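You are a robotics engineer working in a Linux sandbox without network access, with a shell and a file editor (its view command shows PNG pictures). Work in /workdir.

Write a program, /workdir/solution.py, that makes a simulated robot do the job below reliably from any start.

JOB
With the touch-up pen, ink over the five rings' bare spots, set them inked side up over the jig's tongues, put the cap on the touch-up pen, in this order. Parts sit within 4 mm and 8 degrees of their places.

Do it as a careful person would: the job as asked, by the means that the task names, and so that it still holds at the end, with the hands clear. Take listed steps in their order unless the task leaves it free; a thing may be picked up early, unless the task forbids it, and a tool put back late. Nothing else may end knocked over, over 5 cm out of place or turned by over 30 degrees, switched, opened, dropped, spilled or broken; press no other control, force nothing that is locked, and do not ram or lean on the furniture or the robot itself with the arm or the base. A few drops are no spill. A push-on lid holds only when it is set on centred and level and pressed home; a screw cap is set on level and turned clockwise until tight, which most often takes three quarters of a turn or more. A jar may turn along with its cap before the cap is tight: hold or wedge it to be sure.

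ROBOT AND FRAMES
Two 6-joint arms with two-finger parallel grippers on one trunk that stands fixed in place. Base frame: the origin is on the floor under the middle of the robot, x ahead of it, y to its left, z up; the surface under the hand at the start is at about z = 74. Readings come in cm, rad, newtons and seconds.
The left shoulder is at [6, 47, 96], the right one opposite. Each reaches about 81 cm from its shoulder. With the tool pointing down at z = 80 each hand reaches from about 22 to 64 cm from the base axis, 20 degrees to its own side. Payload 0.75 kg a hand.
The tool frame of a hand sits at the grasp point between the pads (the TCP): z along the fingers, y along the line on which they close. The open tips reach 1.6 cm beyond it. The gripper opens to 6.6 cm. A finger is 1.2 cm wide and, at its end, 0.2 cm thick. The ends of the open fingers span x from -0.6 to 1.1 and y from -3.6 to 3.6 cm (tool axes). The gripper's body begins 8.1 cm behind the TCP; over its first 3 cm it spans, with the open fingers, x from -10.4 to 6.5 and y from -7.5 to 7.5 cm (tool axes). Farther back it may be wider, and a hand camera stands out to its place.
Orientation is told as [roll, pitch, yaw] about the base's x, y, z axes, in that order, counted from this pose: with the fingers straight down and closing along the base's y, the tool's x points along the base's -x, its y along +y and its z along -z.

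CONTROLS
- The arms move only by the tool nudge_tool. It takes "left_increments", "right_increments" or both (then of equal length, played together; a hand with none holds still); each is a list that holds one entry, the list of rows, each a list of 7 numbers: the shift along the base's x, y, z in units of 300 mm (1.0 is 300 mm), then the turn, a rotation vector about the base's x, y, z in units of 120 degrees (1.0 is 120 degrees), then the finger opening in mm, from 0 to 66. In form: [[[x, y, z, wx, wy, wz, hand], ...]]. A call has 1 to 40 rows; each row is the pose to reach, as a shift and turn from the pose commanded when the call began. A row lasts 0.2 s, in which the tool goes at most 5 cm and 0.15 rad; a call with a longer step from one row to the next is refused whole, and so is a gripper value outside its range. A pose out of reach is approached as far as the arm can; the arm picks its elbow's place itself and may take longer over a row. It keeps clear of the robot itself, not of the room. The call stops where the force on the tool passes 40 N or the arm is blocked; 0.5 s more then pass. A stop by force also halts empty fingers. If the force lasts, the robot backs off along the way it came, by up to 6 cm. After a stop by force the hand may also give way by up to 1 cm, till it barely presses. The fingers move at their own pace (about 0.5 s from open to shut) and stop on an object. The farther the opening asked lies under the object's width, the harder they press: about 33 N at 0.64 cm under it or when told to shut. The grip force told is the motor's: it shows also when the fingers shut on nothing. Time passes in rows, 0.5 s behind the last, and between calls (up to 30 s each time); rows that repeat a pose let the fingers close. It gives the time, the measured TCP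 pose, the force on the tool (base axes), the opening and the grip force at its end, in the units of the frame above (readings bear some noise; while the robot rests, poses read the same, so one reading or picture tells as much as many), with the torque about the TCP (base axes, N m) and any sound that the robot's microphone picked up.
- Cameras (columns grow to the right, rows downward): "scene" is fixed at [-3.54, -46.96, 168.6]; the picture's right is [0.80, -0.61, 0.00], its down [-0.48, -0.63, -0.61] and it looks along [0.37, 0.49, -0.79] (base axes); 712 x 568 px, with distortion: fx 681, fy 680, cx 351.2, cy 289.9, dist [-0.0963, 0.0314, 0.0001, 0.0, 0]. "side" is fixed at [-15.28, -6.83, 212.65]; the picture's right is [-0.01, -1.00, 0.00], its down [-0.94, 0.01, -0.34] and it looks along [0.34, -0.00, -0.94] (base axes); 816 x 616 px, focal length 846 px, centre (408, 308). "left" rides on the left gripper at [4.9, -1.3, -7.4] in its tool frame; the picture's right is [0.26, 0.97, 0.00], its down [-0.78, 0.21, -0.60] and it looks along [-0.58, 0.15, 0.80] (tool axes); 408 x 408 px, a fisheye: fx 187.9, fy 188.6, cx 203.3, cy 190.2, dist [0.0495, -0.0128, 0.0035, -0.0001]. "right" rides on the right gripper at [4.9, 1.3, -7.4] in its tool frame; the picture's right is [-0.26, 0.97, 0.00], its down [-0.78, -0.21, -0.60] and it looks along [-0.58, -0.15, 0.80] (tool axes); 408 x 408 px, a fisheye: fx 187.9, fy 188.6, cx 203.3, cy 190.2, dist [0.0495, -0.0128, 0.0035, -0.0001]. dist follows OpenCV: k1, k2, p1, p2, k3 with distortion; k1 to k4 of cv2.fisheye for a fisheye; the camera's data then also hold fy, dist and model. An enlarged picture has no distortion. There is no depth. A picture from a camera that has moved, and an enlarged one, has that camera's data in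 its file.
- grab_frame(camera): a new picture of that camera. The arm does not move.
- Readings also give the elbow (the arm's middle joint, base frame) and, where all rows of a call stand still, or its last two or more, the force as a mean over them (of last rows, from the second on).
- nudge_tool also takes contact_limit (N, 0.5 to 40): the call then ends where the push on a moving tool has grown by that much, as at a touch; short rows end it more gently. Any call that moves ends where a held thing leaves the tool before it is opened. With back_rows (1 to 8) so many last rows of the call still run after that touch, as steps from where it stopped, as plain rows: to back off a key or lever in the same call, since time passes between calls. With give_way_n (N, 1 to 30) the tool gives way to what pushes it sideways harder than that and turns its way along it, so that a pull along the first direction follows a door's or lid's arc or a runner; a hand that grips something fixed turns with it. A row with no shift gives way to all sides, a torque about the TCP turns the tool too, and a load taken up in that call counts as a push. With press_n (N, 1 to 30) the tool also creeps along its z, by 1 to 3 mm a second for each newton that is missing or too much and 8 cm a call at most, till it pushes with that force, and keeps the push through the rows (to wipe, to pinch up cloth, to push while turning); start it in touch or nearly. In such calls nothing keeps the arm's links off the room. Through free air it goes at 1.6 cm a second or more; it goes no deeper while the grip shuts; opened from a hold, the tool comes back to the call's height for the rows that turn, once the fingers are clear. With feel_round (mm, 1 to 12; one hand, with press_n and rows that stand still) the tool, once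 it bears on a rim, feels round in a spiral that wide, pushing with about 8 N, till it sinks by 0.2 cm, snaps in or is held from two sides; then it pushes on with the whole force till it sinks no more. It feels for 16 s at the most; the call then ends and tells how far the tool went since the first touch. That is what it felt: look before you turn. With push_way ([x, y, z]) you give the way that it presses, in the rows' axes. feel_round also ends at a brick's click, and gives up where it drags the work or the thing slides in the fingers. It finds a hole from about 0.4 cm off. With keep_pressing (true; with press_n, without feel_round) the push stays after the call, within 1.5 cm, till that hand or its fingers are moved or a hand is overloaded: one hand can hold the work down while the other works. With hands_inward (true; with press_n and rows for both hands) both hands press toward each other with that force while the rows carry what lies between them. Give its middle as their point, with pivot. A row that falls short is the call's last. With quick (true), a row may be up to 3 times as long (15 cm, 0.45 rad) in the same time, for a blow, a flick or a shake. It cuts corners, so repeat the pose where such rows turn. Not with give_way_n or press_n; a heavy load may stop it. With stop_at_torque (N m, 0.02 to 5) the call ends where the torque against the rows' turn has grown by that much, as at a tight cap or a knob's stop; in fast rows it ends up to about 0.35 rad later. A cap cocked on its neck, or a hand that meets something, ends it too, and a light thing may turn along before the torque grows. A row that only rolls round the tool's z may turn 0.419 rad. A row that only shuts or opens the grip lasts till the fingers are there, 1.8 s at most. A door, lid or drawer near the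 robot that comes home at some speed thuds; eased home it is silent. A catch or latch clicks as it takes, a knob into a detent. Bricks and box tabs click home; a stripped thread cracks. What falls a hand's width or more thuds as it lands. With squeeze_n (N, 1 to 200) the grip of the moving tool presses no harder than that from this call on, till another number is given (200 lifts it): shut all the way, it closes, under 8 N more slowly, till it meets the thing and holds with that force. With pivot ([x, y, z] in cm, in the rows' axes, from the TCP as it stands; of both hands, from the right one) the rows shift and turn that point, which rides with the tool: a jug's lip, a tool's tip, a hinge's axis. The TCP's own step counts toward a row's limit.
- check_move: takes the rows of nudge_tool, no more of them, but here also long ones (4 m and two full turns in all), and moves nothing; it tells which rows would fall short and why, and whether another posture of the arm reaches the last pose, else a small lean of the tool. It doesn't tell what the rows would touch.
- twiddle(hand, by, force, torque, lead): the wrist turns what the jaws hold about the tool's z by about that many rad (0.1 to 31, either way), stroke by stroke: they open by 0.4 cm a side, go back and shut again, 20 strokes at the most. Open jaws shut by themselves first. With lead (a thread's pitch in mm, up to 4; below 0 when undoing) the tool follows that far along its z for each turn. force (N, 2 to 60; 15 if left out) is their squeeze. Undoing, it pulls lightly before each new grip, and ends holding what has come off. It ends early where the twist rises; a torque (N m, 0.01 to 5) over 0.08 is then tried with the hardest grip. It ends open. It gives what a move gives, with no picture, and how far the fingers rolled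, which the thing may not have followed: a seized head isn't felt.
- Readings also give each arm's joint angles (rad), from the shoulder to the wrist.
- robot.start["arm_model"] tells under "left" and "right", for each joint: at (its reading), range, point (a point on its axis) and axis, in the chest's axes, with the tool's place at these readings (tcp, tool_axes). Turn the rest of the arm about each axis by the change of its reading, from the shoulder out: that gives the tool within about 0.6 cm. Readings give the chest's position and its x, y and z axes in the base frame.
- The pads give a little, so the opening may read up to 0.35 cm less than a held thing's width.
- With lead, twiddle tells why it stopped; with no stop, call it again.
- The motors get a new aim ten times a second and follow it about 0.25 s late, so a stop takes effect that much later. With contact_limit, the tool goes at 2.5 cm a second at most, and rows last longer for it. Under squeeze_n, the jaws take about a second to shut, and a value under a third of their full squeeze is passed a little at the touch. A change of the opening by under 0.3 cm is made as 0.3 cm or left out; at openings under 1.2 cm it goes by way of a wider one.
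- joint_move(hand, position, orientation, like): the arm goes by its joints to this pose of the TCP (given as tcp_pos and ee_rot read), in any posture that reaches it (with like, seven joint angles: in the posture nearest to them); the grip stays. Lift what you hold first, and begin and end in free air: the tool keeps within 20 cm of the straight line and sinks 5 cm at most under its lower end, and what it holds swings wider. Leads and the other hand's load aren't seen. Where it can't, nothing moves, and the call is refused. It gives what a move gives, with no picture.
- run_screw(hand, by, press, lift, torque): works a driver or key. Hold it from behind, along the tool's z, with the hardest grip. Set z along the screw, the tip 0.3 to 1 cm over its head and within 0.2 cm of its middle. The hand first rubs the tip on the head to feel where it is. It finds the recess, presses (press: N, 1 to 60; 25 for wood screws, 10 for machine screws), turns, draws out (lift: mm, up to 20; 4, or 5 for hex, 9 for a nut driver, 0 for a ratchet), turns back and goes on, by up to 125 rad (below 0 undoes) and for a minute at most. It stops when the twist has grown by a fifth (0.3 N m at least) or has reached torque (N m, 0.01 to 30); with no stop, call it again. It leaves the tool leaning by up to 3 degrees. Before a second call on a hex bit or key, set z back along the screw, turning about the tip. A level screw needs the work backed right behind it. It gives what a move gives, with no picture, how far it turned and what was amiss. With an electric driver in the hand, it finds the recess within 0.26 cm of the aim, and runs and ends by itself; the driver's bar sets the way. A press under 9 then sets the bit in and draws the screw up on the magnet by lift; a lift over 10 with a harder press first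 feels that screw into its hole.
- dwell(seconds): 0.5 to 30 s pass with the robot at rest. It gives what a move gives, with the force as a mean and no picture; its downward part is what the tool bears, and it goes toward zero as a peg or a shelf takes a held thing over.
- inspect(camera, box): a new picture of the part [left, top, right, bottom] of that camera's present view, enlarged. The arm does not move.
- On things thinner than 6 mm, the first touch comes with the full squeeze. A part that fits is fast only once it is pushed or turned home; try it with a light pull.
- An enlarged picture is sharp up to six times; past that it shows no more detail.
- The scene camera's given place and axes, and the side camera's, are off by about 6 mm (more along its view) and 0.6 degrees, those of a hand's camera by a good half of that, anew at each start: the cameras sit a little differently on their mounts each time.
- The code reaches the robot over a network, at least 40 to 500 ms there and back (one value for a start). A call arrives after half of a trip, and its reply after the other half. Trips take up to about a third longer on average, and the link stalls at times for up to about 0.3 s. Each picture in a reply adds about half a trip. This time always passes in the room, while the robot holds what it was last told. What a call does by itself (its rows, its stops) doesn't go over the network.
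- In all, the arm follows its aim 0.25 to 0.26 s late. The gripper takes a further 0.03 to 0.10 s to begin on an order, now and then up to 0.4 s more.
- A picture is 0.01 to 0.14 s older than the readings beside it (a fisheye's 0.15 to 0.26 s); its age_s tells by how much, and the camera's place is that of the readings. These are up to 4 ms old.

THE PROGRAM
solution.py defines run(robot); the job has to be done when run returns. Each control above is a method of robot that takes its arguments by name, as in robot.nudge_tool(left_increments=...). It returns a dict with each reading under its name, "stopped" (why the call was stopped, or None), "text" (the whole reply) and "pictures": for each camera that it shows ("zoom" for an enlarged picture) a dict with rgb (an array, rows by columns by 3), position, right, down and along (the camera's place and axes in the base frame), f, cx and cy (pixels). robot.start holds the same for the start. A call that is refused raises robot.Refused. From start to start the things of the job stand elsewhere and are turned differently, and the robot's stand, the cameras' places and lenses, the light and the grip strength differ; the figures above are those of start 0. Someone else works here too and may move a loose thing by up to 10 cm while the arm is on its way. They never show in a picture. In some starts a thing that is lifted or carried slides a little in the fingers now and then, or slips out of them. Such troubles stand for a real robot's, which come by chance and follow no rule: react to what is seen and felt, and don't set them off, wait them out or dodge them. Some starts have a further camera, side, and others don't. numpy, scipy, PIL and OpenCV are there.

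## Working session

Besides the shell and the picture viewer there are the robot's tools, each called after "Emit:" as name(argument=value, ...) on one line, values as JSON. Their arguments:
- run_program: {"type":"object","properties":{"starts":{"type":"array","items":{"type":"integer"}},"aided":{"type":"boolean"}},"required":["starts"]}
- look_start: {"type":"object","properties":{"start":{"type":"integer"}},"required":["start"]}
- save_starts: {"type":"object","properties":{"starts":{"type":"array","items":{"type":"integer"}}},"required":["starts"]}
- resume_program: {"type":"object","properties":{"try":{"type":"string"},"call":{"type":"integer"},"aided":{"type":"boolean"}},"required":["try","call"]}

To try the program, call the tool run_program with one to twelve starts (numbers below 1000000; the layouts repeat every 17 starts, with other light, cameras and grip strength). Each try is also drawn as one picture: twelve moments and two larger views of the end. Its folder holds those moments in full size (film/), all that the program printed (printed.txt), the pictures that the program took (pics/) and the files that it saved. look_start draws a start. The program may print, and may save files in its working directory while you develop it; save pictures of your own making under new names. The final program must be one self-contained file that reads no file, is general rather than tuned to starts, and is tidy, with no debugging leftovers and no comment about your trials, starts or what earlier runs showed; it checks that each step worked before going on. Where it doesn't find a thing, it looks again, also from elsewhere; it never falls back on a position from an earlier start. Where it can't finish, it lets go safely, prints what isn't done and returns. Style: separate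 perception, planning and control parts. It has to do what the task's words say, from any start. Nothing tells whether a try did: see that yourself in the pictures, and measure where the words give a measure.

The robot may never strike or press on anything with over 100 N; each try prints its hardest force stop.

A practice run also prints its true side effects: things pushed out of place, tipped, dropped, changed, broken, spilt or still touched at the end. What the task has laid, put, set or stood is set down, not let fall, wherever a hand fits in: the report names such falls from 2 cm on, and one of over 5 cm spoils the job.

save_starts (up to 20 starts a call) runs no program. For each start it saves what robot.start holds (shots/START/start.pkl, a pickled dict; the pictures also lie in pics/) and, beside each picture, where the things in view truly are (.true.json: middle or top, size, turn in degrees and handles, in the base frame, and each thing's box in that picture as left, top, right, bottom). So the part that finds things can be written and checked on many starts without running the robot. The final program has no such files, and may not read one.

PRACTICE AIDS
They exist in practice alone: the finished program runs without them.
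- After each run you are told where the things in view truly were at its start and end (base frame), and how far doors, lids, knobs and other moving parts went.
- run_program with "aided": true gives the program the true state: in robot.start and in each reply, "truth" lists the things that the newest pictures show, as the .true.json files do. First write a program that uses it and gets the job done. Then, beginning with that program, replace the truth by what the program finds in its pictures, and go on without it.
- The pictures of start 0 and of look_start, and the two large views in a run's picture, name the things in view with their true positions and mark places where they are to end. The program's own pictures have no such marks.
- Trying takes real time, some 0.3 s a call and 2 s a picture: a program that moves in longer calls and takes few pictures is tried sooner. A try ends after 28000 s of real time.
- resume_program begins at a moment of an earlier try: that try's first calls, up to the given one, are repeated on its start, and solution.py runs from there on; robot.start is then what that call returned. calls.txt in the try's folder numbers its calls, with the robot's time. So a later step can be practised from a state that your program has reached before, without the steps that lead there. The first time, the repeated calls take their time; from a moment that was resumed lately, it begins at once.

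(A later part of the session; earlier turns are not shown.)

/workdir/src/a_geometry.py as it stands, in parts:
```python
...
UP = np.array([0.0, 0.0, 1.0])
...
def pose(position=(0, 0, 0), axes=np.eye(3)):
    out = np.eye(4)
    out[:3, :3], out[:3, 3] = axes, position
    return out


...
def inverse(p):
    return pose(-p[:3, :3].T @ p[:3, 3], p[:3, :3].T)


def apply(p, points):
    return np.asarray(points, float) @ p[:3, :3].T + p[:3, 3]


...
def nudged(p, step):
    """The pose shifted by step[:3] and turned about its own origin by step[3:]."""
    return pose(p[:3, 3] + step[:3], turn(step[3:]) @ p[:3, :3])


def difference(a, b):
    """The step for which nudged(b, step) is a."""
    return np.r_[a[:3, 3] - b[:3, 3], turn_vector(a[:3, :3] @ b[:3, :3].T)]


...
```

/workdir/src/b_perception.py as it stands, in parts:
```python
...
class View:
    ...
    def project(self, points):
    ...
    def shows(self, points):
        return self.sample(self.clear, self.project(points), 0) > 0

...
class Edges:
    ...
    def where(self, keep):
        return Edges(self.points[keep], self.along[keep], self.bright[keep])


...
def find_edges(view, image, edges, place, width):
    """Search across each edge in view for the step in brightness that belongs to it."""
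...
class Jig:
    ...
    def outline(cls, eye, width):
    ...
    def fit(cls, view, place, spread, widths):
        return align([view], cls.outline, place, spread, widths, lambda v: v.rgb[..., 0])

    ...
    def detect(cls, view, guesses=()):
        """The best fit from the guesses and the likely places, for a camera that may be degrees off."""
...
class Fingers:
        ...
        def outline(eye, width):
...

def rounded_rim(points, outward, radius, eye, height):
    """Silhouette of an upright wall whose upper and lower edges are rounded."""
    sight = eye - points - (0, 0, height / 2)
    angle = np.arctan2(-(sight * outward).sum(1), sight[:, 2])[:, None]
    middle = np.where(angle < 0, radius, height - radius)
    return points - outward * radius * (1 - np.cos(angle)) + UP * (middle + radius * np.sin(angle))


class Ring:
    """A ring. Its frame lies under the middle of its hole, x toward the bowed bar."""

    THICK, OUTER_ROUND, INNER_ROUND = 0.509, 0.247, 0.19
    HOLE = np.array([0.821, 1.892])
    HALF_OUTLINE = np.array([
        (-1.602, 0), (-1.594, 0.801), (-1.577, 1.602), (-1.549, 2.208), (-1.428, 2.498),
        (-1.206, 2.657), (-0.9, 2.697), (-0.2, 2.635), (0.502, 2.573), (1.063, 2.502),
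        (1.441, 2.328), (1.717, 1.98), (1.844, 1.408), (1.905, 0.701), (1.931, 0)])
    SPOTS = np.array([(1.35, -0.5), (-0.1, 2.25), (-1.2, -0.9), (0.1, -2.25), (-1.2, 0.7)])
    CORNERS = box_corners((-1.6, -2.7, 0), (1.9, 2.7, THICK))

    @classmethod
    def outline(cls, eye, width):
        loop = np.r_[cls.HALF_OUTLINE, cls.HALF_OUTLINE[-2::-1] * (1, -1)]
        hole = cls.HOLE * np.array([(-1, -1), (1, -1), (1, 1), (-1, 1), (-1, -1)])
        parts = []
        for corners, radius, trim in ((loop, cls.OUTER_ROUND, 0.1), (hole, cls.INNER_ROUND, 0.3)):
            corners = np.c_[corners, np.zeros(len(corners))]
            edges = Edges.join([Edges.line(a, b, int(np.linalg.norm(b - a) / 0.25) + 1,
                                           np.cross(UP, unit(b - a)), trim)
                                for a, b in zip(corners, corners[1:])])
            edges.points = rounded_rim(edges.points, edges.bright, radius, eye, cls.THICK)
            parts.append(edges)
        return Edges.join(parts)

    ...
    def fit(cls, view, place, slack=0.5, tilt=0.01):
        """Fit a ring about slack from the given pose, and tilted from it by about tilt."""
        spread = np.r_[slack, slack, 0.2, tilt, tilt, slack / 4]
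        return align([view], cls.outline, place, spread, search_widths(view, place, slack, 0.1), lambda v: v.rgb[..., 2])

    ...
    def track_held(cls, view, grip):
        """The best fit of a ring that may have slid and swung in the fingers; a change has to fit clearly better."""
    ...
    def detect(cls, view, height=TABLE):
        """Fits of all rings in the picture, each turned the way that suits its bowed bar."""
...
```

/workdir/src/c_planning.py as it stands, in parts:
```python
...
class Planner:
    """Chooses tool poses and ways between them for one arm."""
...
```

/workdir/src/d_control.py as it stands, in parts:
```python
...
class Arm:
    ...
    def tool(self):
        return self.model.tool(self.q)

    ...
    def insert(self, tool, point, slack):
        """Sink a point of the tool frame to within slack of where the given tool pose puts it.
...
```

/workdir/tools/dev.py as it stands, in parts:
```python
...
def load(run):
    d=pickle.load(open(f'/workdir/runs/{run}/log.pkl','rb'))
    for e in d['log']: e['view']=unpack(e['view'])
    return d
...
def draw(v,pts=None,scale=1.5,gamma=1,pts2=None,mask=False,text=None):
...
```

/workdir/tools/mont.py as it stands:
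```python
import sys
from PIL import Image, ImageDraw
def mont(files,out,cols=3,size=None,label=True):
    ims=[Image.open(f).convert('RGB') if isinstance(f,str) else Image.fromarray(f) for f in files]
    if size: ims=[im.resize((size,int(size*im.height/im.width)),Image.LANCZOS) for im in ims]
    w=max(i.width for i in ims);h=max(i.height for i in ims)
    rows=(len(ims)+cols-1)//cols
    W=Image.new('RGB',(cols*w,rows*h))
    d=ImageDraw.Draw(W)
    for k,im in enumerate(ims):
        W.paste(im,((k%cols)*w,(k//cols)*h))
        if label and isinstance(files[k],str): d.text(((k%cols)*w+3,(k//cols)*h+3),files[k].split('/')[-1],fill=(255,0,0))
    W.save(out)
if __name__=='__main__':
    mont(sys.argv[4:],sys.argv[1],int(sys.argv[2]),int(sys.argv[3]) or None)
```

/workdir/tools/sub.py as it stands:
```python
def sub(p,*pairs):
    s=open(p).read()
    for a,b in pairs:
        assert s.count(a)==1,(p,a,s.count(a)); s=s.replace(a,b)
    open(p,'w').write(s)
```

Emit:
run_program(starts=[9,4,3], aided=true)

```text
start 9: the program ran to its end; ended at 1399 s after 1347 calls; force stops 0; side effects: none; picture: runs/044_start9/film.png
truly, at the start (base frame, cm): touch-up pen middle [51.4, -29.2, 81.7], turned -83.0 degrees; drying jig middle [58.4, 4.0, 75.5], turned -90.0 degrees; coated ring middle [50.3, 31.6, 74.2], turned 134.0 degrees; coated ring middle [35.1, -8.3, 74.2], turned 23.0 degrees; coated ring middle [47.7, 16.5, 74.2], turned -54.0 degrees; coated ring middle [38.6, -18.7, 74.2], turned 105.0 degrees; coated ring middle [45.1, -9.3, 74.2], turned 59.0 degrees; pen holder middle [51.1, -25.9, 77.3], turned -83.0 degrees; pen cap middle [50.8, -23.1, 76.5], turned -83.0 degrees; ring bundle middle [54.6, -64.0, 76.1], turned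 -75.0 degrees
truly, at the end (base frame, cm): touch-up pen middle [51.3, -29.3, 82.6], turned -81.0 degrees; drying jig middle [58.4, 4.0, 75.5], turned -90.0 degrees; coated ring middle [58.7, 19.1, 76.0], turned -90.0 degrees; coated ring middle [58.7, 11.6, 76.0], turned -90.0 degrees; coated ring middle [58.7, 4.0, 76.0], turned -91.0 degrees; coated ring middle [58.7, -3.5, 76.0], turned -92.0 degrees; coated ring middle [58.7, -11.3, 76.0], turned -88.0 degrees; raw slider middle [43.9, 74.5, 76.5], turned -90.0 degrees; ring bundle middle [54.6, -64.0, 76.1], turned -75.0 degrees; raw rectangle ring middle [48.2, 74.5, 76.5], turned -90.0 degrees; pen cap middle [51.3, -29.3, 76.6], turned -84.0 degrees; pen holder middle [51.0, -26.2, 77.3], turned -84.0 degrees; raw d-ring middle [52.5, 74.5, 76.6], turned -90.0 degrees
Trying again: a ring did not go down over its tongue.
Trying again: a ring did not go down over its tongue.
Trying again: a ring did not go down over its tongue.
Trying again: a pose is out of the right arm's reach.
Done.

start 4: the program ran to its end; ended at 1213 s after 944 calls; force stops 0; side effects: none; picture: runs/044_start4/film.png
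truly, at the start (base frame, cm): touch-up pen middle [47.7, -17.9, 81.7], turned -88.0 degrees; drying jig middle [58.3, 9.0, 75.5], turned -90.0 degrees; coated ring middle [39.8, 23.6, 74.2], turned -165.0 degrees; coated ring middle [43.2, 32.1, 74.2], turned -41.0 degrees; coated ring middle [62.2, -17.6, 74.2], turned 123.0 degrees; coated ring middle [48.5, 21.1, 74.2], turned 46.0 degrees; coated ring middle [37.6, -26.3, 74.2], turned -109.0 degrees; pen cap middle [47.6, -11.8, 76.5], turned -88.0 degrees; pen holder middle [47.7, -14.6, 77.3], turned -88.0 degrees
truly, at the end (base frame, cm): touch-up pen middle [47.8, -18.0, 81.7], turned -79.0 degrees; drying jig middle [58.3, 9.0, 75.5], turned -90.0 degrees; coated ring middle [58.7, 24.2, 76.0], turned -90.0 degrees; coated ring middle [58.6, 16.6, 76.0], turned -90.0 degrees; coated ring middle [66.3, -14.3, 74.2], turned 97.0 degrees; coated ring middle [34.5, -2.9, 74.2], turned 45.0 degrees; coated ring middle [58.6, -6.2, 76.0], turned -89.0 degrees; ring bundle middle [54.7, -59.0, 76.1], turned -75.0 degrees; tray left front ear middle [43.5, -77.2, 74.1], turned to 0.0 degrees (shut 90.0, open 0.0)
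truly, parts that move: tray left front ear turns from 90 (shut) to 0 (open) degrees: 0 at the start, 0 to 0 on the way, 0 at the end; tray left inner wall turns from 90 (shut) to 0 (open) degrees: 0 at the start, 0 to 0 on the way, 0 at the end
Trying again: the fingers did not get hold.
Trying again: a ring is out of reach.
Trying again: a ring is not where it was.
Trying again: a ring is out of reach.
Trying again: the fingers did not get hold.
Trying again: a ring is out of reach.
Trying again: a ring is not where it was.
Trying again: a ring is out of reach.
Trying again: a ring is out of reach.
Trying again: a ring is out of reach.
Trying again: a ring is out of reach.
Trying again: a ring is out of reach.
Trying again: a ring is out of reach.
Trying again: a ring is out of reach.
Trying again: a ring is out of reach.
Trying again: a ring is out of reach.
Trying again: a ring is out of reach.
Trying again: a ring is out of reach.
Trying again: a ring is out of reach.
Trying again: a ring is out of reach.
Trying again: a ring is out of reach.
Trying again: a ring is out of reach.
Trying again: a ring is out of reach.
Trying again: a ring is out of reach.
Trying again: a ring is out of reach.
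Trying again: a ring is out of reach.
Trying again: a ring is out of reach.
Trying again: a ring is out of reach.
Trying again: a ring is out of reach.
Trying again: a ring is out of reach.
Trying again: a ring is out of reach.
Not done: 2 rings not on the jig, the pen not capped.

start 3: the program ran to its end; ended at 1876 s after 1097 calls; force stops 0; side effects: none; picture: runs/044_start3/film.png
truly, at the start (base frame, cm): touch-up pen middle [47.0, -24.5, 81.7], turned -71.0 degrees; drying jig middle [58.4, 9.0, 75.5], turned -90.0 degrees; coated ring middle [37.8, 25.2, 74.2], turned -122.0 degrees; coated ring middle [42.5, 38.6, 74.2], turned -178.0 degrees; coated ring middle [40.8, 8.9, 74.2], turned 122.0 degrees; coated ring middle [46.3, 19.4, 74.2], turned -150.0 degrees; coated ring middle [37.3, -11.0, 74.2], turned 162.0 degrees; pen cap middle [45.1, -18.6, 76.5], turned -71.0 degrees; pen holder middle [46.1, -21.3, 77.3], turned -71.0 degrees; drying leaflet middle [79.6, 21.3, 87.3], turned -97.0 degrees
truly, at the end (base frame, cm): touch-up pen middle [47.0, -24.5, 81.7], turned -69.0 degrees; drying jig middle [58.4, 9.0, 75.5], turned -90.0 degrees; coated ring middle [40.5, -2.8, 74.2], turned 0.0 degrees; coated ring middle [34.0, 11.9, 74.2], turned 135.0 degrees; coated ring middle [58.6, 9.0, 76.0], turned -90.0 degrees; coated ring middle [58.6, 1.3, 76.4], turned -88.0 degrees; coated ring middle [58.6, -6.2, 76.0], turned -89.0 degrees; ring bundle middle [54.6, -59.0, 76.1], turned -75.0 degrees; tray left front ear middle [43.5, -77.2, 74.1], turned to 0.0 degrees (shut 90.0, open 0.0); tray left inner wall middle [52.6, -71.7, 74.1], turned to 0.0 degrees (shut 90.0, open 0.0); pen holder middle [46.1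, -21.3, 77.3], turned -71.0 degrees
truly, parts that move: tray left front ear turns from 90 (shut) to 0 (open) degrees: 0 at the start, 0 to 0 on the way, 0 at the end; tray left inner wall turns from 90 (shut) to 0 (open) degrees: 0 at the start, 0 to 0 on the way, 0 at the end; tray left wall top turns from 90 (shut) to 0 (open) degrees: 0 at the start, 0 to 0 on the way, 0 at the end; tray left back ear turns from 90 (shut) to 0 (open) degrees: 0 at the start, 0 to 0 on the way, 0 at the end; tray left outer wall turns from 90 (shut) to 0 (open) degrees: 0 at the start, 0 to 0 on the way, 0 at the end
Trying again: a ring did not go down over its tongue.
Trying again: the left arm was stopped: stopped in row 6 (left hand): the held thing left the tool; the commanded pose is now the measured one.
Trying again: a ring was not found again.
Trying again: a ring was not found again.
Trying again: a ring was not found again.
Trying again: a ring was not found again.
Trying again: a ring was not found again.
Trying again: a ring was not found again.
Trying again: a ring was not found again.
Not done: 3 rings not on the jig, the pen not capped.
```

```bash
cd /workdir; cat > tools/brief.sh <<'E'
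#!/bin/bash
# brief.sh RUN [from-pattern]
sed -n "/${2:-STEP}/,\$p" /workdir/runs/$1/notes.txt | grep -vE '^\s+(low|pen |press|touch|lying|eased|holder)|^ring' | cut -c1-170
E
chmod +x tools/brief.sh; echo == 9; tools/brief.sh 044_start9 'STEP fetch' | grep -v '  seat' ; echo == 3;  tools/brief.sh 044_start3 'STEP fetch' | grep -v '  seat' | head -70
```

```text
== 9
STEP fetch 3 t 641.4 look 115 call 604
  plan 3 right 4 None
  pinch [-1.3 -0.3  1. ] [-6.3 -3.8  6.3]
  held 0.82 88 [ 0.1  0.1 -0.9 -0.1 -0.4 -0.4] 5.13
STEP deliver t 661.6 look 118 call 619
  held 0.91 99 [ 6.8  0.6 -2.8 -1.3 -2.7 -3. ] 5.13
  held 0.90 99 [-0.2  0.  -0.1  0.   0.3 -0. ] 5.13
  held 1.00 108 [ -5.9  -0.9   5.    2.3 -20.3   2.3] 5.13
  down [ -5.5  -0.4  10.5   4.1 -22.5   3.5] [-0.8 -3.1  5.2]
TROUBLE a ring did not go down over its tongue ['deliver', 'seat']
STEP deliver t 695.0 look 121 call 649
STEP find_ring_again 3 t 725.8 look 121 call 676
STEP fetch 3 t 738.9 look 124 call 684
  plan 3 right 4 None
  pinch [0.1 0.2 2.7] [-3.3 -3.7  6.2]
  held 0.82 88 [ 0.5  0.2 -1.1  0.2 -0.1 -0. ] 5.1
STEP deliver t 759.1 look 127 call 701
  held 0.92 100 [ 6.3  0.6 -2.7 -1.3 -2.6 -2.8] 5.1
  held 0.90 99 [-0.3  0.  -0.   0.1  0.2 -0.1] 5.1
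  held 0.82 90 [-0.6 -0.1  0.2 -0.3 -0.5 -0.2] 5.1
  down [ 0.9  1.4 10.5  2.1 -2.7  0.6] [-5.9 -6.6  4.7]
TROUBLE a ring did not go down over its tongue ['deliver', 'seat']
STEP deliver t 790.4 look 130 call 728
  held 0.99 104 [-3.9 -0.6  2.4  1.2  2.8  2.1] 5.1
  held 0.91 96 [ 0.8 -0.1  0.3  0.2 -5.7 -0.8] 5.1
  held 0.85 87 [ 7.6  0.1  1.6 -1.1  0.5  0.8] 5.1
  down [ 9.2  0.   6.3  1.4 -1.9  1.4] [4.3 1.3 5.7]
TROUBLE a ring did not go down over its tongue ['deliver', 'seat']
STEP deliver t 821.8 look 133 call 766
  held 1.00 106 [ -8.1   0.2  -0.2   1.  -13.1  -0.8] 5.1
TROUBLE a pose is out of the right arm's reach ['deliver', 'seat', 'settle', 'angles_for']
STEP deliver t 824.8 look 134 call 769
STEP find_ring_again 3 t 857.9 look 134 call 799
STEP fetch 3 t 871.3 look 137 call 807
  plan 3 right 4 None
  pinch [-0.6  0.8  1.7] [-4.  -2.3  5.2]
  held 0.82 88 [-0.   0.  -0.8 -0.1  0.6  0.2] 5.13
STEP deliver t 899.1 look 140 call 834
  held 0.84 87 [ 0.6  0.  -0.2 -0.1  0.6  0.2] 5.13
  held 0.93 97 [ 0.8 -0.1  0.2  0.6 -5.4 -0.3] 5.13
  held 0.66 73 [-1.2 -0.5 -2.  -3.5 10.9 -4.2] 5.13
  down [ 0.3 -1.  -0.8 -0.5  8.2 -4.4] [8.  2.6 7.3]
  sits 0.67 83 [-0.1  0.2  0.1 -0.1  0.5 -2. ]
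STEP fetch 4 t 941.2 look 144 call 876
  plan 4 right 2 None
  pinch [0.1 0.4 0.8] [-1.3 -1.3  6.7]
  held 1.00 108 [-0.   0.1 -0.6  0.2 -0.1  0.2] 5.13
STEP deliver t 965.9 look 147 call 898
  held 1.00 106 [ 0.3  0.  -0.2 -0.2  0.4  0.1] 5.13
  held 1.00 107 [ 0.2  0.1 -0.3 -0.  -0.  -0. ] 5.13
  held 0.80 86 [-0.4 -0.2 -0.1 -0.8  2.9 -0.7] 5.13
  down [ 0.7 -0.5 -0.2  1.  -0.5 -0.4] [-0.7 -2.7  6. ]
  sits 0.90 111 [ 1.5 -0.8  1.1  0.2  0.2  2. ]
STEP fetch 1 t 1006.5 look 151 call 942
  plan 1 right 1 [ 33.85 -11.26]
  pinch [-0.1 -0.5  0.9] [-1.4 -0.9  5.6]
  held 1.00 108 [-0.5  1.8  0.2 -0.7 -0.1 -0.9] 5.19
STEP deliver t 1024.5 look 154 call 958
  held 1.00 107 [-0.   0.  -0.  -0.   0.1 -0.1] 5.19
STEP fetch 1 t 1043.2 look 156 call 974
  plan 1 left 3 None
  pinch [0.4 0.1 0.5] [-2.   4.4  4.3]
  held 0.99 109 [-0.8  0.8 -0.9 -0.6 -0.   0.3] 5.1
STEP deliver t 1072.1 look 159 call 995
  held 1.00 106 [ 0.2  0.3 -0.   0.1 -0.   0. ] 5.1
  held 1.00 107 [ 0.2  0.1 -0.2  0.  -0.1  0.1] 5.1
  held 0.79 87 [-0.4 -0.3  0.1  0.2  0.7  0.2] 5.1
  down [ 0.9 -1.  -0.8  0.1 -0.1  0.2] [-1.8 -0.1  6.7]
  sits 0.81 100 [-0.1 -0.2  0.7  0.2 -0.2 -0.1]
STEP fetch 2 t 1099.8 look 163 call 1026
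  plan 2 left 4 None
  pinch [ 1.1 -0.2  0.4] [1.1 1.5 7. ]
  held 0.82 87 [ 1.5 -0.1 -0.8 -0.3  0.2  0.2] 5.16
STEP deliver t 1120.2 look 166 call 1046
  held 0.99 103 [ 0.3  0.1 -0.   0.1  0.1 -0.1] 5.16
  held 0.99 103 [ 0.2  0.1  0.3 -0.5 -1.2 -0. ] 5.16
  held 0.69 72 [-0.5  0.1  0.9  0.9 -1.   0.2] 5.16
  down [ 0.8 -0.1  2.9 -1.5 -4.1 -1.1] [ 4.5 -2.   6.6]
  sits 0.70 87 [-0.4  1.  -0.3  0.2  0.3 -0.9]
STEP fetch 0 t 1149.8 look 170 call 1078
  plan 0 left 2 None
  pinch [ 1.   0.7 -0.5] [-1.   5.   7.1]
  held 1.00 111 [-0.   2.8 -2.7  0.2  0.4 -0.2] 5.05
STEP deliver t 1180.2 look 173 call 1110
  held 1.00 108 [ 0.2  0.3 -0.2 -0.   0.   0.2] 5.05
  held 1.00 109 [ 0.   0.  -0.1  0.  -0.2  0.1] 5.05
  held 0.81 91 [-0.2 -0.2 -0.1  0.3  2.6  0.2] 5.05
  down [ 0.2  0.2  0.5 -1.2 -0.6  0.1] [-5.1  2.5  4.4]
  sits 0.81 101 [1.  0.2 0.9 0.  0.  0.2]
STEP take_to_cap t 1209.0 look 177 call 1142
STEP cap t 1229.2 look 180 call 1152
  peck [ 1.5  0.1 -0. ] [-1.5  0.7  4.6]
STEP put_back t 1278.5 look 185 call 1208
  put_back foot [3.  0.  1.6] [0. 0. 0.]
  peck [ 0.3 -0.2 56.8] [-1.6 -1.1  5.6]
  peck [ 0.4  1.1 56.9] [0.4 1.5 5.2]
  peck [ 1.7  0.1 56. ] [-1.1 -0.2  5.3]
  peck [ 3.1  2.  56.3] [1.2 0.8 9.7]
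  peck [-0.7  0.6 56.3] [ 1.6 -0.1  6. ]
  peck [ 2.  -0.1 55.7] [0.5 0.9 6.6]
  peck [ 0.7  1.6 56. ] [ 0.7 -0.8  7.6]
  peck [ 0.4 -1.8 55.7] [3.  2.4 7.1]
  peck [2.4 1.2 1.3] [ 0.8 -1.1  7.9]
== 3
STEP fetch 4 t 624.3 look 101 call 551
  plan 4 right 3 None
  pinch [-0.1 -0.1  0.7] [2.5 2.8 7.6]
  held 0.99 109 [ 0.3  1.4 -1.3  0.3 -0.1  0.1] 5.07
STEP deliver t 645.4 look 104 call 568
  held 1.00 108 [ 0.6  0.  -0.4  0.   0.1 -0. ] 5.07
  held 0.99 107 [ 0.1  0.  -0.1 -0.1 -0.1  0. ] 5.07
  held 0.70 77 [-0.8 -0.   0.3 -0.3  2.3 -0. ] 5.07
  down [0.2 0.3 1.8 2.9 0.  0.5] [-3.2 -1.6  4.7]
  sits 0.68 81 [ 0.1 -0.2  1.   0.1  0.5  0.9]
STEP fetch 2 t 675.9 look 108 call 599
  plan 2 left 3 None
  pinch [0.  0.  0.1] [1.1 0.9 6.9]
  held 0.99 106 [-0.   0.  -0.8  0.1  0.3  0.2] 5.1
STEP deliver t 705.6 look 111 call 619
  held 1.00 105 [ 0.3  0.3 -0.3  0.2  0.2  0.1] 5.1
  held 1.00 104 [ 0.1  0.  -0.1 -0.1 -0.3  0.1] 5.1
  held 0.78 83 [-0.6 -0.2  0.5  0.3  0.3  0.1] 5.1
  down [ 0.2 -1.1  0.6 -0.2 -0.2  0. ] [ 0.7 -0.2  8.5]
  sits 0.90 112 [-0.9  1.2 -0.6 -0.   0.2  0. ]
STEP fetch 3 t 745.0 look 115 call 658
  plan 3 right 7 [ 34.82 -11.79]
  pinch [0.1 0.2 0.1] [-3.2 -4.   4.6]
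  held 1.00 100 [-0.7  0.3 -0.4  0.6  0.4 -0.3] 3.39
STEP deliver t 774.0 look 118 call 677
  held 1.00 100 [ 0.   0.   0.   0.1 -0.  -0. ] 3.39
STEP fetch 3 t 788.4 look 120 call 690
  plan 3 left 4 None
  pinch [-0.1 -0.5  1.4] [-0.8 -0.3  6.2]
  held 0.74 78 [-0.1 -0.2 -0.6  1.   0.2 -0.1] 5.13
STEP deliver t 814.6 look 123 call 707
  held 0.99 102 [ 0.3  0.2 -0.2 -0.   0.   0.1] 5.13
  held 0.99 102 [ 0.2  0.  -0.1  0.2  0.  -0.1] 5.13
  held 0.68 64 [  1.9   7.9   0.9   3.8  25.4 -11.2] 5.13
  down [  3.4   7.9   5.   -2.   18.8 -11. ] [1.5 2.4 5.9]
TROUBLE a ring did not go down over its tongue ['deliver', 'seat']
TROUBLE the left arm was stopped: stopped in row 6 (left hand): the held thing left the tool; the commanded pose is now the measured one ['recover', 'rise', 'line', 'glid
STEP find_ring_again 3 t 848.2 look 126 call 739
  sits 0.45 56 [ 0.7  0.5  1.   6.9 -0.1 -2.2]
TROUBLE a ring was not found again ['find_ring_again']
STEP find_ring_again 3 t 992.0 look 146 call 790
  sits 0.51 63 [ 2.6 -2.2  1.9  3.9 -1.7  1.8]
TROUBLE a ring was not found again ['find_ring_again']
STEP find_ring_again 3 t 1138.5 look 166 call 841
  sits 0.64 79 [ 1.9 -0.5  1.6 13.  -0.7  0.6]
TROUBLE a ring was not found again ['find_ring_again']
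STEP find_ring_again 3 t 1285.5 look 186 call 892
  sits 0.51 63 [ 2.5 -2.2  1.7  4.  -1.9  1.9]
TROUBLE a ring was not found again ['find_ring_again']
STEP find_ring_again 3 t 1432.6 look 206 call 943
  sits 0.37 46 [ 1.1  2.9  1.6  2.   0.6 -5.6]
TROUBLE a ring was not found again ['find_ring_again']
STEP find_ring_again 3 t 1579.8 look 226 call 994
  sits 0.65 81 [ 1.8 -0.7  2.  13.1 -0.6  0.6]
TROUBLE a ring was not found again ['find_ring_again']
STEP find_ring_again 3 t 1726.0 look 246 call 1045
  sits 0.36 45 [ 1.4  2.3  1.5  3.7  0.8 -4.6]
TROUBLE a ring was not found again ['find_ring_again']
```

```bash
cd /workdir; cat >> tools/dev.py <<'E'

def crop(v,P,pts=None,pts2=None,size=300,text='',corners=None,wide=.65,gamma=.7):
    u=v.project(apply(P,Ring.CORNERS if corners is None else corners)); c=u.mean(0); h=np.ptp(u,axis=0).max()*wide
    s=size/(2*h); im=draw(v,pts,scale=s,gamma=gamma,pts2=pts2); im=np.pad(im,((size,size),(size,size),(0,0)))
    x,y=(c*s).astype(int)+size; im=im[y-size//2:y+size//2,x-size//2:x+size//2].copy(); cv2.putText(im,text,(4,14),0,.45,(255,0,255),1,cv2.LINE_AA); return im
def opts(v,P): return apply(P,Ring.outline(apply(inverse(P),v.eye),2).points)
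def jobat(run,n): return pickle.load(open(f'/workdir/runs/{run}/job{n}.pkl','rb'))
E
cat > /tmp/h4.py <<'E'
import sys; sys.path.insert(0,'/workdir/tools')
from dev import *
ims=[]
for run,n,ks in (('044_start9',619,(117,118,119,120)),('044_start9',701,(126,127,128,129)),('044_start3',707,(122,123,124,125))):
    L=load(run)['log']; g=jobat(run,n).hands.grip
    for k in ks:
        v=L[k]['view']; f=Ring.track_held(v,g); ims.append(crop(v,f.pose,opts(v,v.tool@g),opts(v,f.pose),300,'%d %.2f'%(k,f.score)))
        print(k,f.pose[:3,3],[t['centre'] for t in L[k]['truth'] if t['name']=='coated ring' and np.hypot(*(np.array(t['centre'][:2])-f.pose[:2,3]))<3],(v.tool@g)[:3,3],v.q)
        g=inverse(v.tool)@f.pose
mont(ims,'/tmp/m.png',4)
E
python /tmp/h4.py
```

```text
117 [ 38.36 -18.76  75.27] [[38.7, -18.5, 75.6]] [ 38.36 -18.76  75.27] [ 0.6   1.01  1.04  0.24  1.72 -2.77]
118 [58.58 -3.44 79.48] [[58.2, -3.0, 80.0]] [57.9  -3.51 79.76] [ 0.82  1.04  0.85 -0.66  0.79  1.26]
119 [58.16 -4.14 77.56] [[58.0, -3.8, 78.2]] [58.18 -4.14 77.57] [ 0.8   1.05  0.87 -0.56  0.78  1.17]
120 [57.67 -4.16 76.76] [[58.0, -3.7, 77.0]] [58.26 -4.07 76.27] [ 0.8   1.08  0.86 -0.57  0.75  1.17]
126 [ 38.47 -18.73  75.33] [[38.7, -18.5, 75.6]] [ 38.46 -18.73  75.32] [ 0.6   1.    1.05  0.24  1.72 -2.76]
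127 [58.49 -3.45 79.46] [[58.2, -3.1, 79.9]] [57.85 -3.5  79.74] [ 0.82  1.05  0.83 -0.64  0.81  1.24]
128 [58.05 -4.19 77.63] [[57.8, -3.8, 78.2]] [58.07 -4.2  77.63] [ 0.8   1.06  0.84 -0.55  0.81  1.16]
129 [58.36 -4.   76.79] [[58.2, -3.6, 77.3]] [58.42 -3.99 76.77] [ 0.79  1.08  0.84 -0.55  0.77  1.16]
122 [ 34.58 -11.17  74.55] [[34.0, -11.7, 74.9]] [ 34.58 -11.17  74.55] [-1.02  0.98  1.14 -0.66  0.54  1.  ]
123 [59.06  1.42 80.15] [[58.6, 0.9, 80.4]] [59.02  1.4  80.17] [-0.86  1.08  0.82  0.81  0.76 -1.39]
124 [59.03  1.88 77.82] [[58.6, 1.4, 78.2]] [59.    1.88 77.83] [-0.86  1.13  0.78  0.8   0.78 -1.39]
125 [59.22  2.71 76.23] [[58.6, 1.4, 76.4]] [59.1   1.91 76.12] [-0.85  1.16  0.78  0.81  0.75 -1.38]
```

View /tmp/m.png

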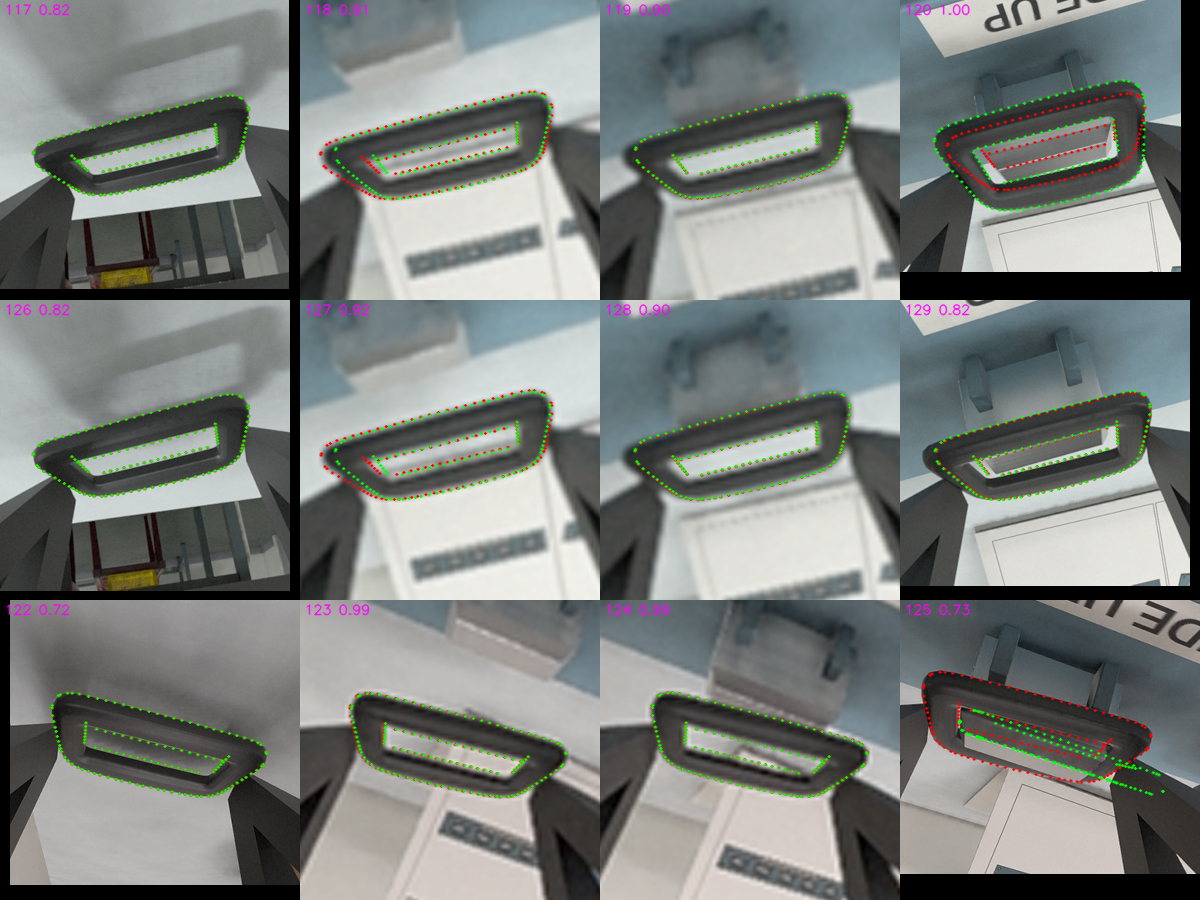

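```bash
cd /workdir; cat > /tmp/h5.py <<'E'
import sys; sys.path.insert(0,'/workdir/tools')
from dev import *
ims=[]
for run,n,k in (('044_start9',619,117),('044_start9',1046,165),('044_start9',995,158),('044_start3',707,122)):
    v=load(run)['log'][k]['view']; g=jobat(run,n).hands.grip; P=v.tool@g
    e=apply(inverse(P),v.eye); print(k,e,np.degrees(np.arctan2(e[2],np.hypot(*e[:2]))),difference(g,jobat(run,n).hands.first_grip)*[10,10,10,57,57,57])
    ims.append(crop(v,P,opts(v,P),None,600,'%d'%k,wide=.5,gamma=.55)[110:490])
mont(ims,'/tmp/m.png',2)
E
python /tmp/h5.py; cat tools/mont.py
```

```text
117 [-8.63  1.51  4.7 ] 28.194843511918588 [ 0.66 -0.11  0.65  0.14  0.38  0.46]
165 [-9.3  -1.39  4.72] 26.68345307817801 [-0.72 -0.06  1.49  0.11  0.25 -0.29]
158 [-8.02 -1.41  6.36] 38.016123305643546 [ 1.42 -0.01  0.27  0.24 -0.43 -0.44]
122 [-8.5  -1.27  4.84] 29.418849810056336 [ 0.19 -0.11  0.62  0.24  0.96 -0.02]
import sys
from PIL import Image, ImageDraw
def mont(files,out,cols=3,size=None,label=True):
    ims=[Image.open(f).convert('RGB') if isinstance(f,str) else Image.fromarray(f) for f in files]
    if size: ims=[im.resize((size,int(size*im.height/im.width)),Image.LANCZOS) for im in ims]
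    w=max(i.width for i in ims);h=max(i.height for i in ims)
    rows=(len(ims)+cols-1)//cols
    W=Image.new('RGB',(cols*w,rows*h))
    d=ImageDraw.Draw(W)
    for k,im in enumerate(ims):
        W.paste(im,((k%cols)*w,(k//cols)*h))
        if label and isinstance(files[k],str): d.text(((k%cols)*w+3,(k//cols)*h+3),files[k].split('/')[-1],fill=(255,0,0))
    W.save(out)
if __name__=='__main__':
    mont(sys.argv[4:],sys.argv[1],int(sys.argv[2]),int(sys.argv[3]) or None)
```

View /tmp/m.png

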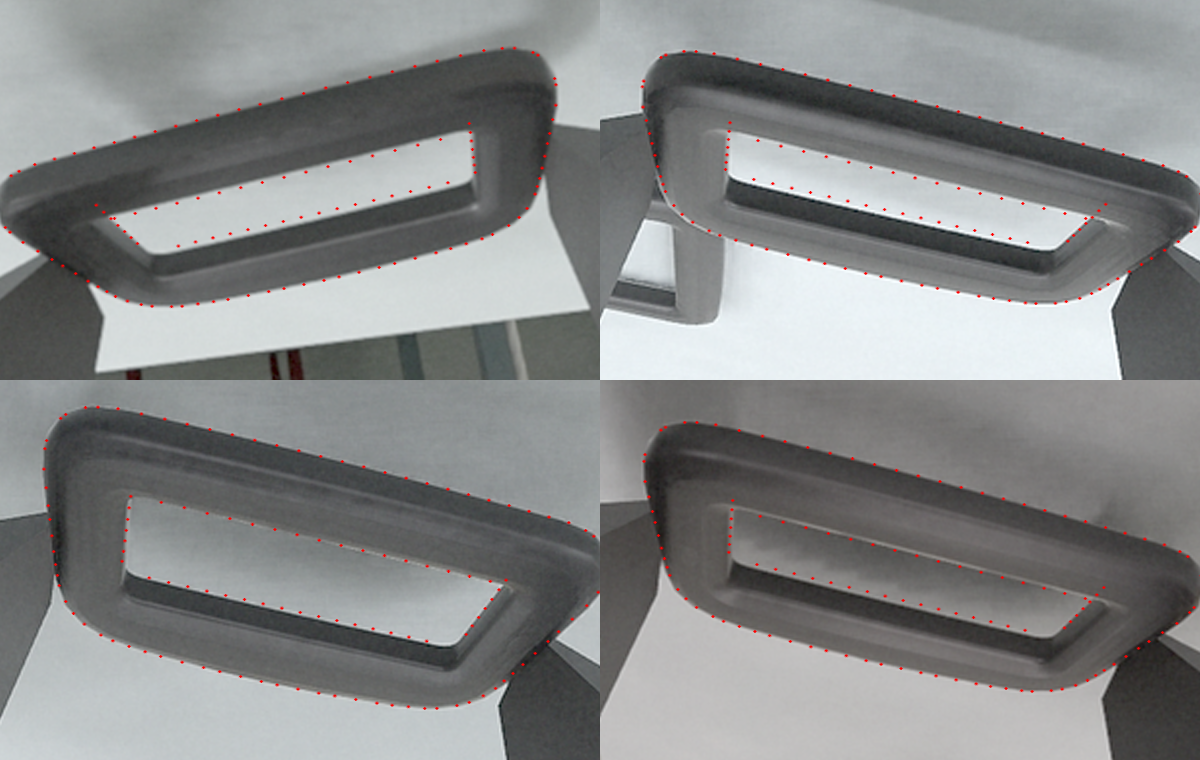

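```bash
cd /workdir; python - <<'E'
import sys; sys.path.insert(0,'tools')
from sub import sub
sub('src/b_perception.py',
('''def rounded_rim(points, outward, radius, eye, height):
    """Silhouette of an upright wall whose upper and lower edges are rounded."""
    sight = eye - points - (0, 0, height / 2)
    angle = np.arctan2(-(sight * outward).sum(1), sight[:, 2])[:, None]
    middle = np.where(angle < 0, radius, height - radius)
    return points - outward * radius * (1 - np.cos(angle)) + UP * (middle + radius * np.sin(angle))
''','''def rounded_rim(points, outward, rounding, eye, height):
    """Silhouette of an upright wall whose upper and lower edges are rounded so far across and up."""
    sight = eye - points - (0, 0, height / 2)
    across, up = rounding
    angle = np.arctan2(-up * (sight * outward).sum(1), across * sight[:, 2])[:, None]
    middle = np.where(angle < 0, up, height - up)
    return points - outward * across * (1 - np.cos(angle)) + UP * (middle + up * np.sin(angle))
'''),
('''    THICK, OUTER_ROUND, INNER_ROUND = 0.509, 0.247, 0.19
''','''    THICK, OUTER_ROUND, INNER_ROUND = 0.509, (0.247, 0.247), (0.19, 0.19)
'''),
('for corners, radius, trim in','for corners, rounding, trim in'),
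('edges.bright, radius, eye, cls.THICK)','edges.bright, rounding, eye, cls.THICK)'))
E
cat > tools/fitring.py <<'E'
import sys; sys.path.insert(0,'/workdir/tools')
from dev import *
from scipy.sparse import lil_matrix
V=[]
for run in ('044_start9','044_start3','044_start4','038_start2','034_start0'):
    d=load(run); L=d['log']
    for k,e in enumerate(L):
        v=e['view']
        if e['tag'].endswith('pick/sight_held'):
            f=max((Ring.fit(v,v.tool@g,.2,.02) for _,g,_ in Planner.GRIPS),key=lambda f:f.score*f.count)
            if f.score>.7: V.append([v,f.pose])
        elif e['tag'].endswith('examine/close_view') and k%3==0:
            fs=Ring.detect(v)
            if fs: V.append([v,fs[0].pose])
print(len(V))
def setp(p): Ring.THICK=p[0]; Ring.OUTER_ROUND=p[1:3]; Ring.INNER_ROUND=p[3:5]; Ring.HOLE=p[5:7]
p=np.array([.509,.247,.247,.19,.19,.821,1.892])
for it in range(4):
    setp(p); obs=[]
    for v,P in V:
        e=Ring.outline(apply(inverse(P),v.eye),2); sh=v.shows(apply(P,e.points)); sc=v.focal[0]/np.linalg.norm(v.eye-P[:3,3])
        _,px,n,s=find_edges(v,v.rgb[...,2],e,P,max(3,.15*sc)); obs.append((np.where(sh)[0][s>4],px[s>4],n[s>4],sc,len(e.points)))
    def res(x):
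        setp(x[:7]); out=[]
        for i,((v,P),(idx,px,n,sc,cnt)) in enumerate(zip(V,obs)):
            dx=x[7+6*i:13+6*i]; Q=nudged(P,dx); e=Ring.outline(apply(inverse(P),v.eye),2); assert len(e.points)==cnt
            out+= [((v.project(apply(Q,e.points[idx]))-px)*n).sum(1)/sc*100, dx/np.r_[.3,.3,.3,.02,.02,.1]]
        return np.concatenate(out)
    S=lil_matrix((sum(len(o[0])+6 for o in obs),7+6*len(V))); r=0
    for i,o in enumerate(obs): m=len(o[0])+6; S[r:r+m,:7]=1; S[r:r+m,7+6*i:13+6*i]=1; r+=m
    x0=np.r_[p,np.zeros(6*len(V))]; r0=res(x0)
    sol=least_squares(res,x0,jac_sparsity=S,loss='cauchy',f_scale=1.5,x_scale='jac',max_nfev=12); p=sol.x[:7]
    for i in range(len(V)): V[i][1]=nudged(V[i][1],sol.x[7+6*i:13+6*i])
    print(np.round(p,3).tolist(),np.mean(np.minimum(abs(r0),6)),np.mean(np.minimum(abs(sol.fun),6)))
setp(p); print([round(Ring.fit(v,P,.1,.01).score,2) for v,P in V])
E
OMP_NUM_THREADS=1 python tools/fitring.py
```

```text
51
[0.506, 0.258, 0.229, 0.368, 0.171, 0.82, 1.887] 0.7997569486743346 0.6346548870131004
[0.505, 0.257, 0.221, 0.471, 0.161, 0.822, 1.889] 0.6320011876479482 0.6122283060875193
[0.505, 0.253, 0.218, 0.575, 0.155, 0.823, 1.891] 0.6109105237778073 0.6045132675756526
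[0.505, 0.247, 0.216, 0.68, 0.15, 0.823, 1.892] 0.603173739589282 0.5989676202615213
[1.0, 1.0, 1.0, 0.98, 1.0, 0.98, 1.0, 0.98, 1.0, 1.0, 1.0, 0.97, 1.0, 1.0, 1.0, 1.0, 1.0, 1.0, 1.0, 1.0, 0.98, 1.0, 1.0, 1.0, 1.0, 1.0, 1.0, 1.0, 0.95, 0.98, 1.0, 1.0, 1.0, 1.0, 1.0, 1.0, 1.0, 1.0, 0.99, 1.0, 1.0, 1.0, 1.0, 1.0, 1.0, 1.0, 1.0, 1.0, 1.0, 1.0, 1.0]
```

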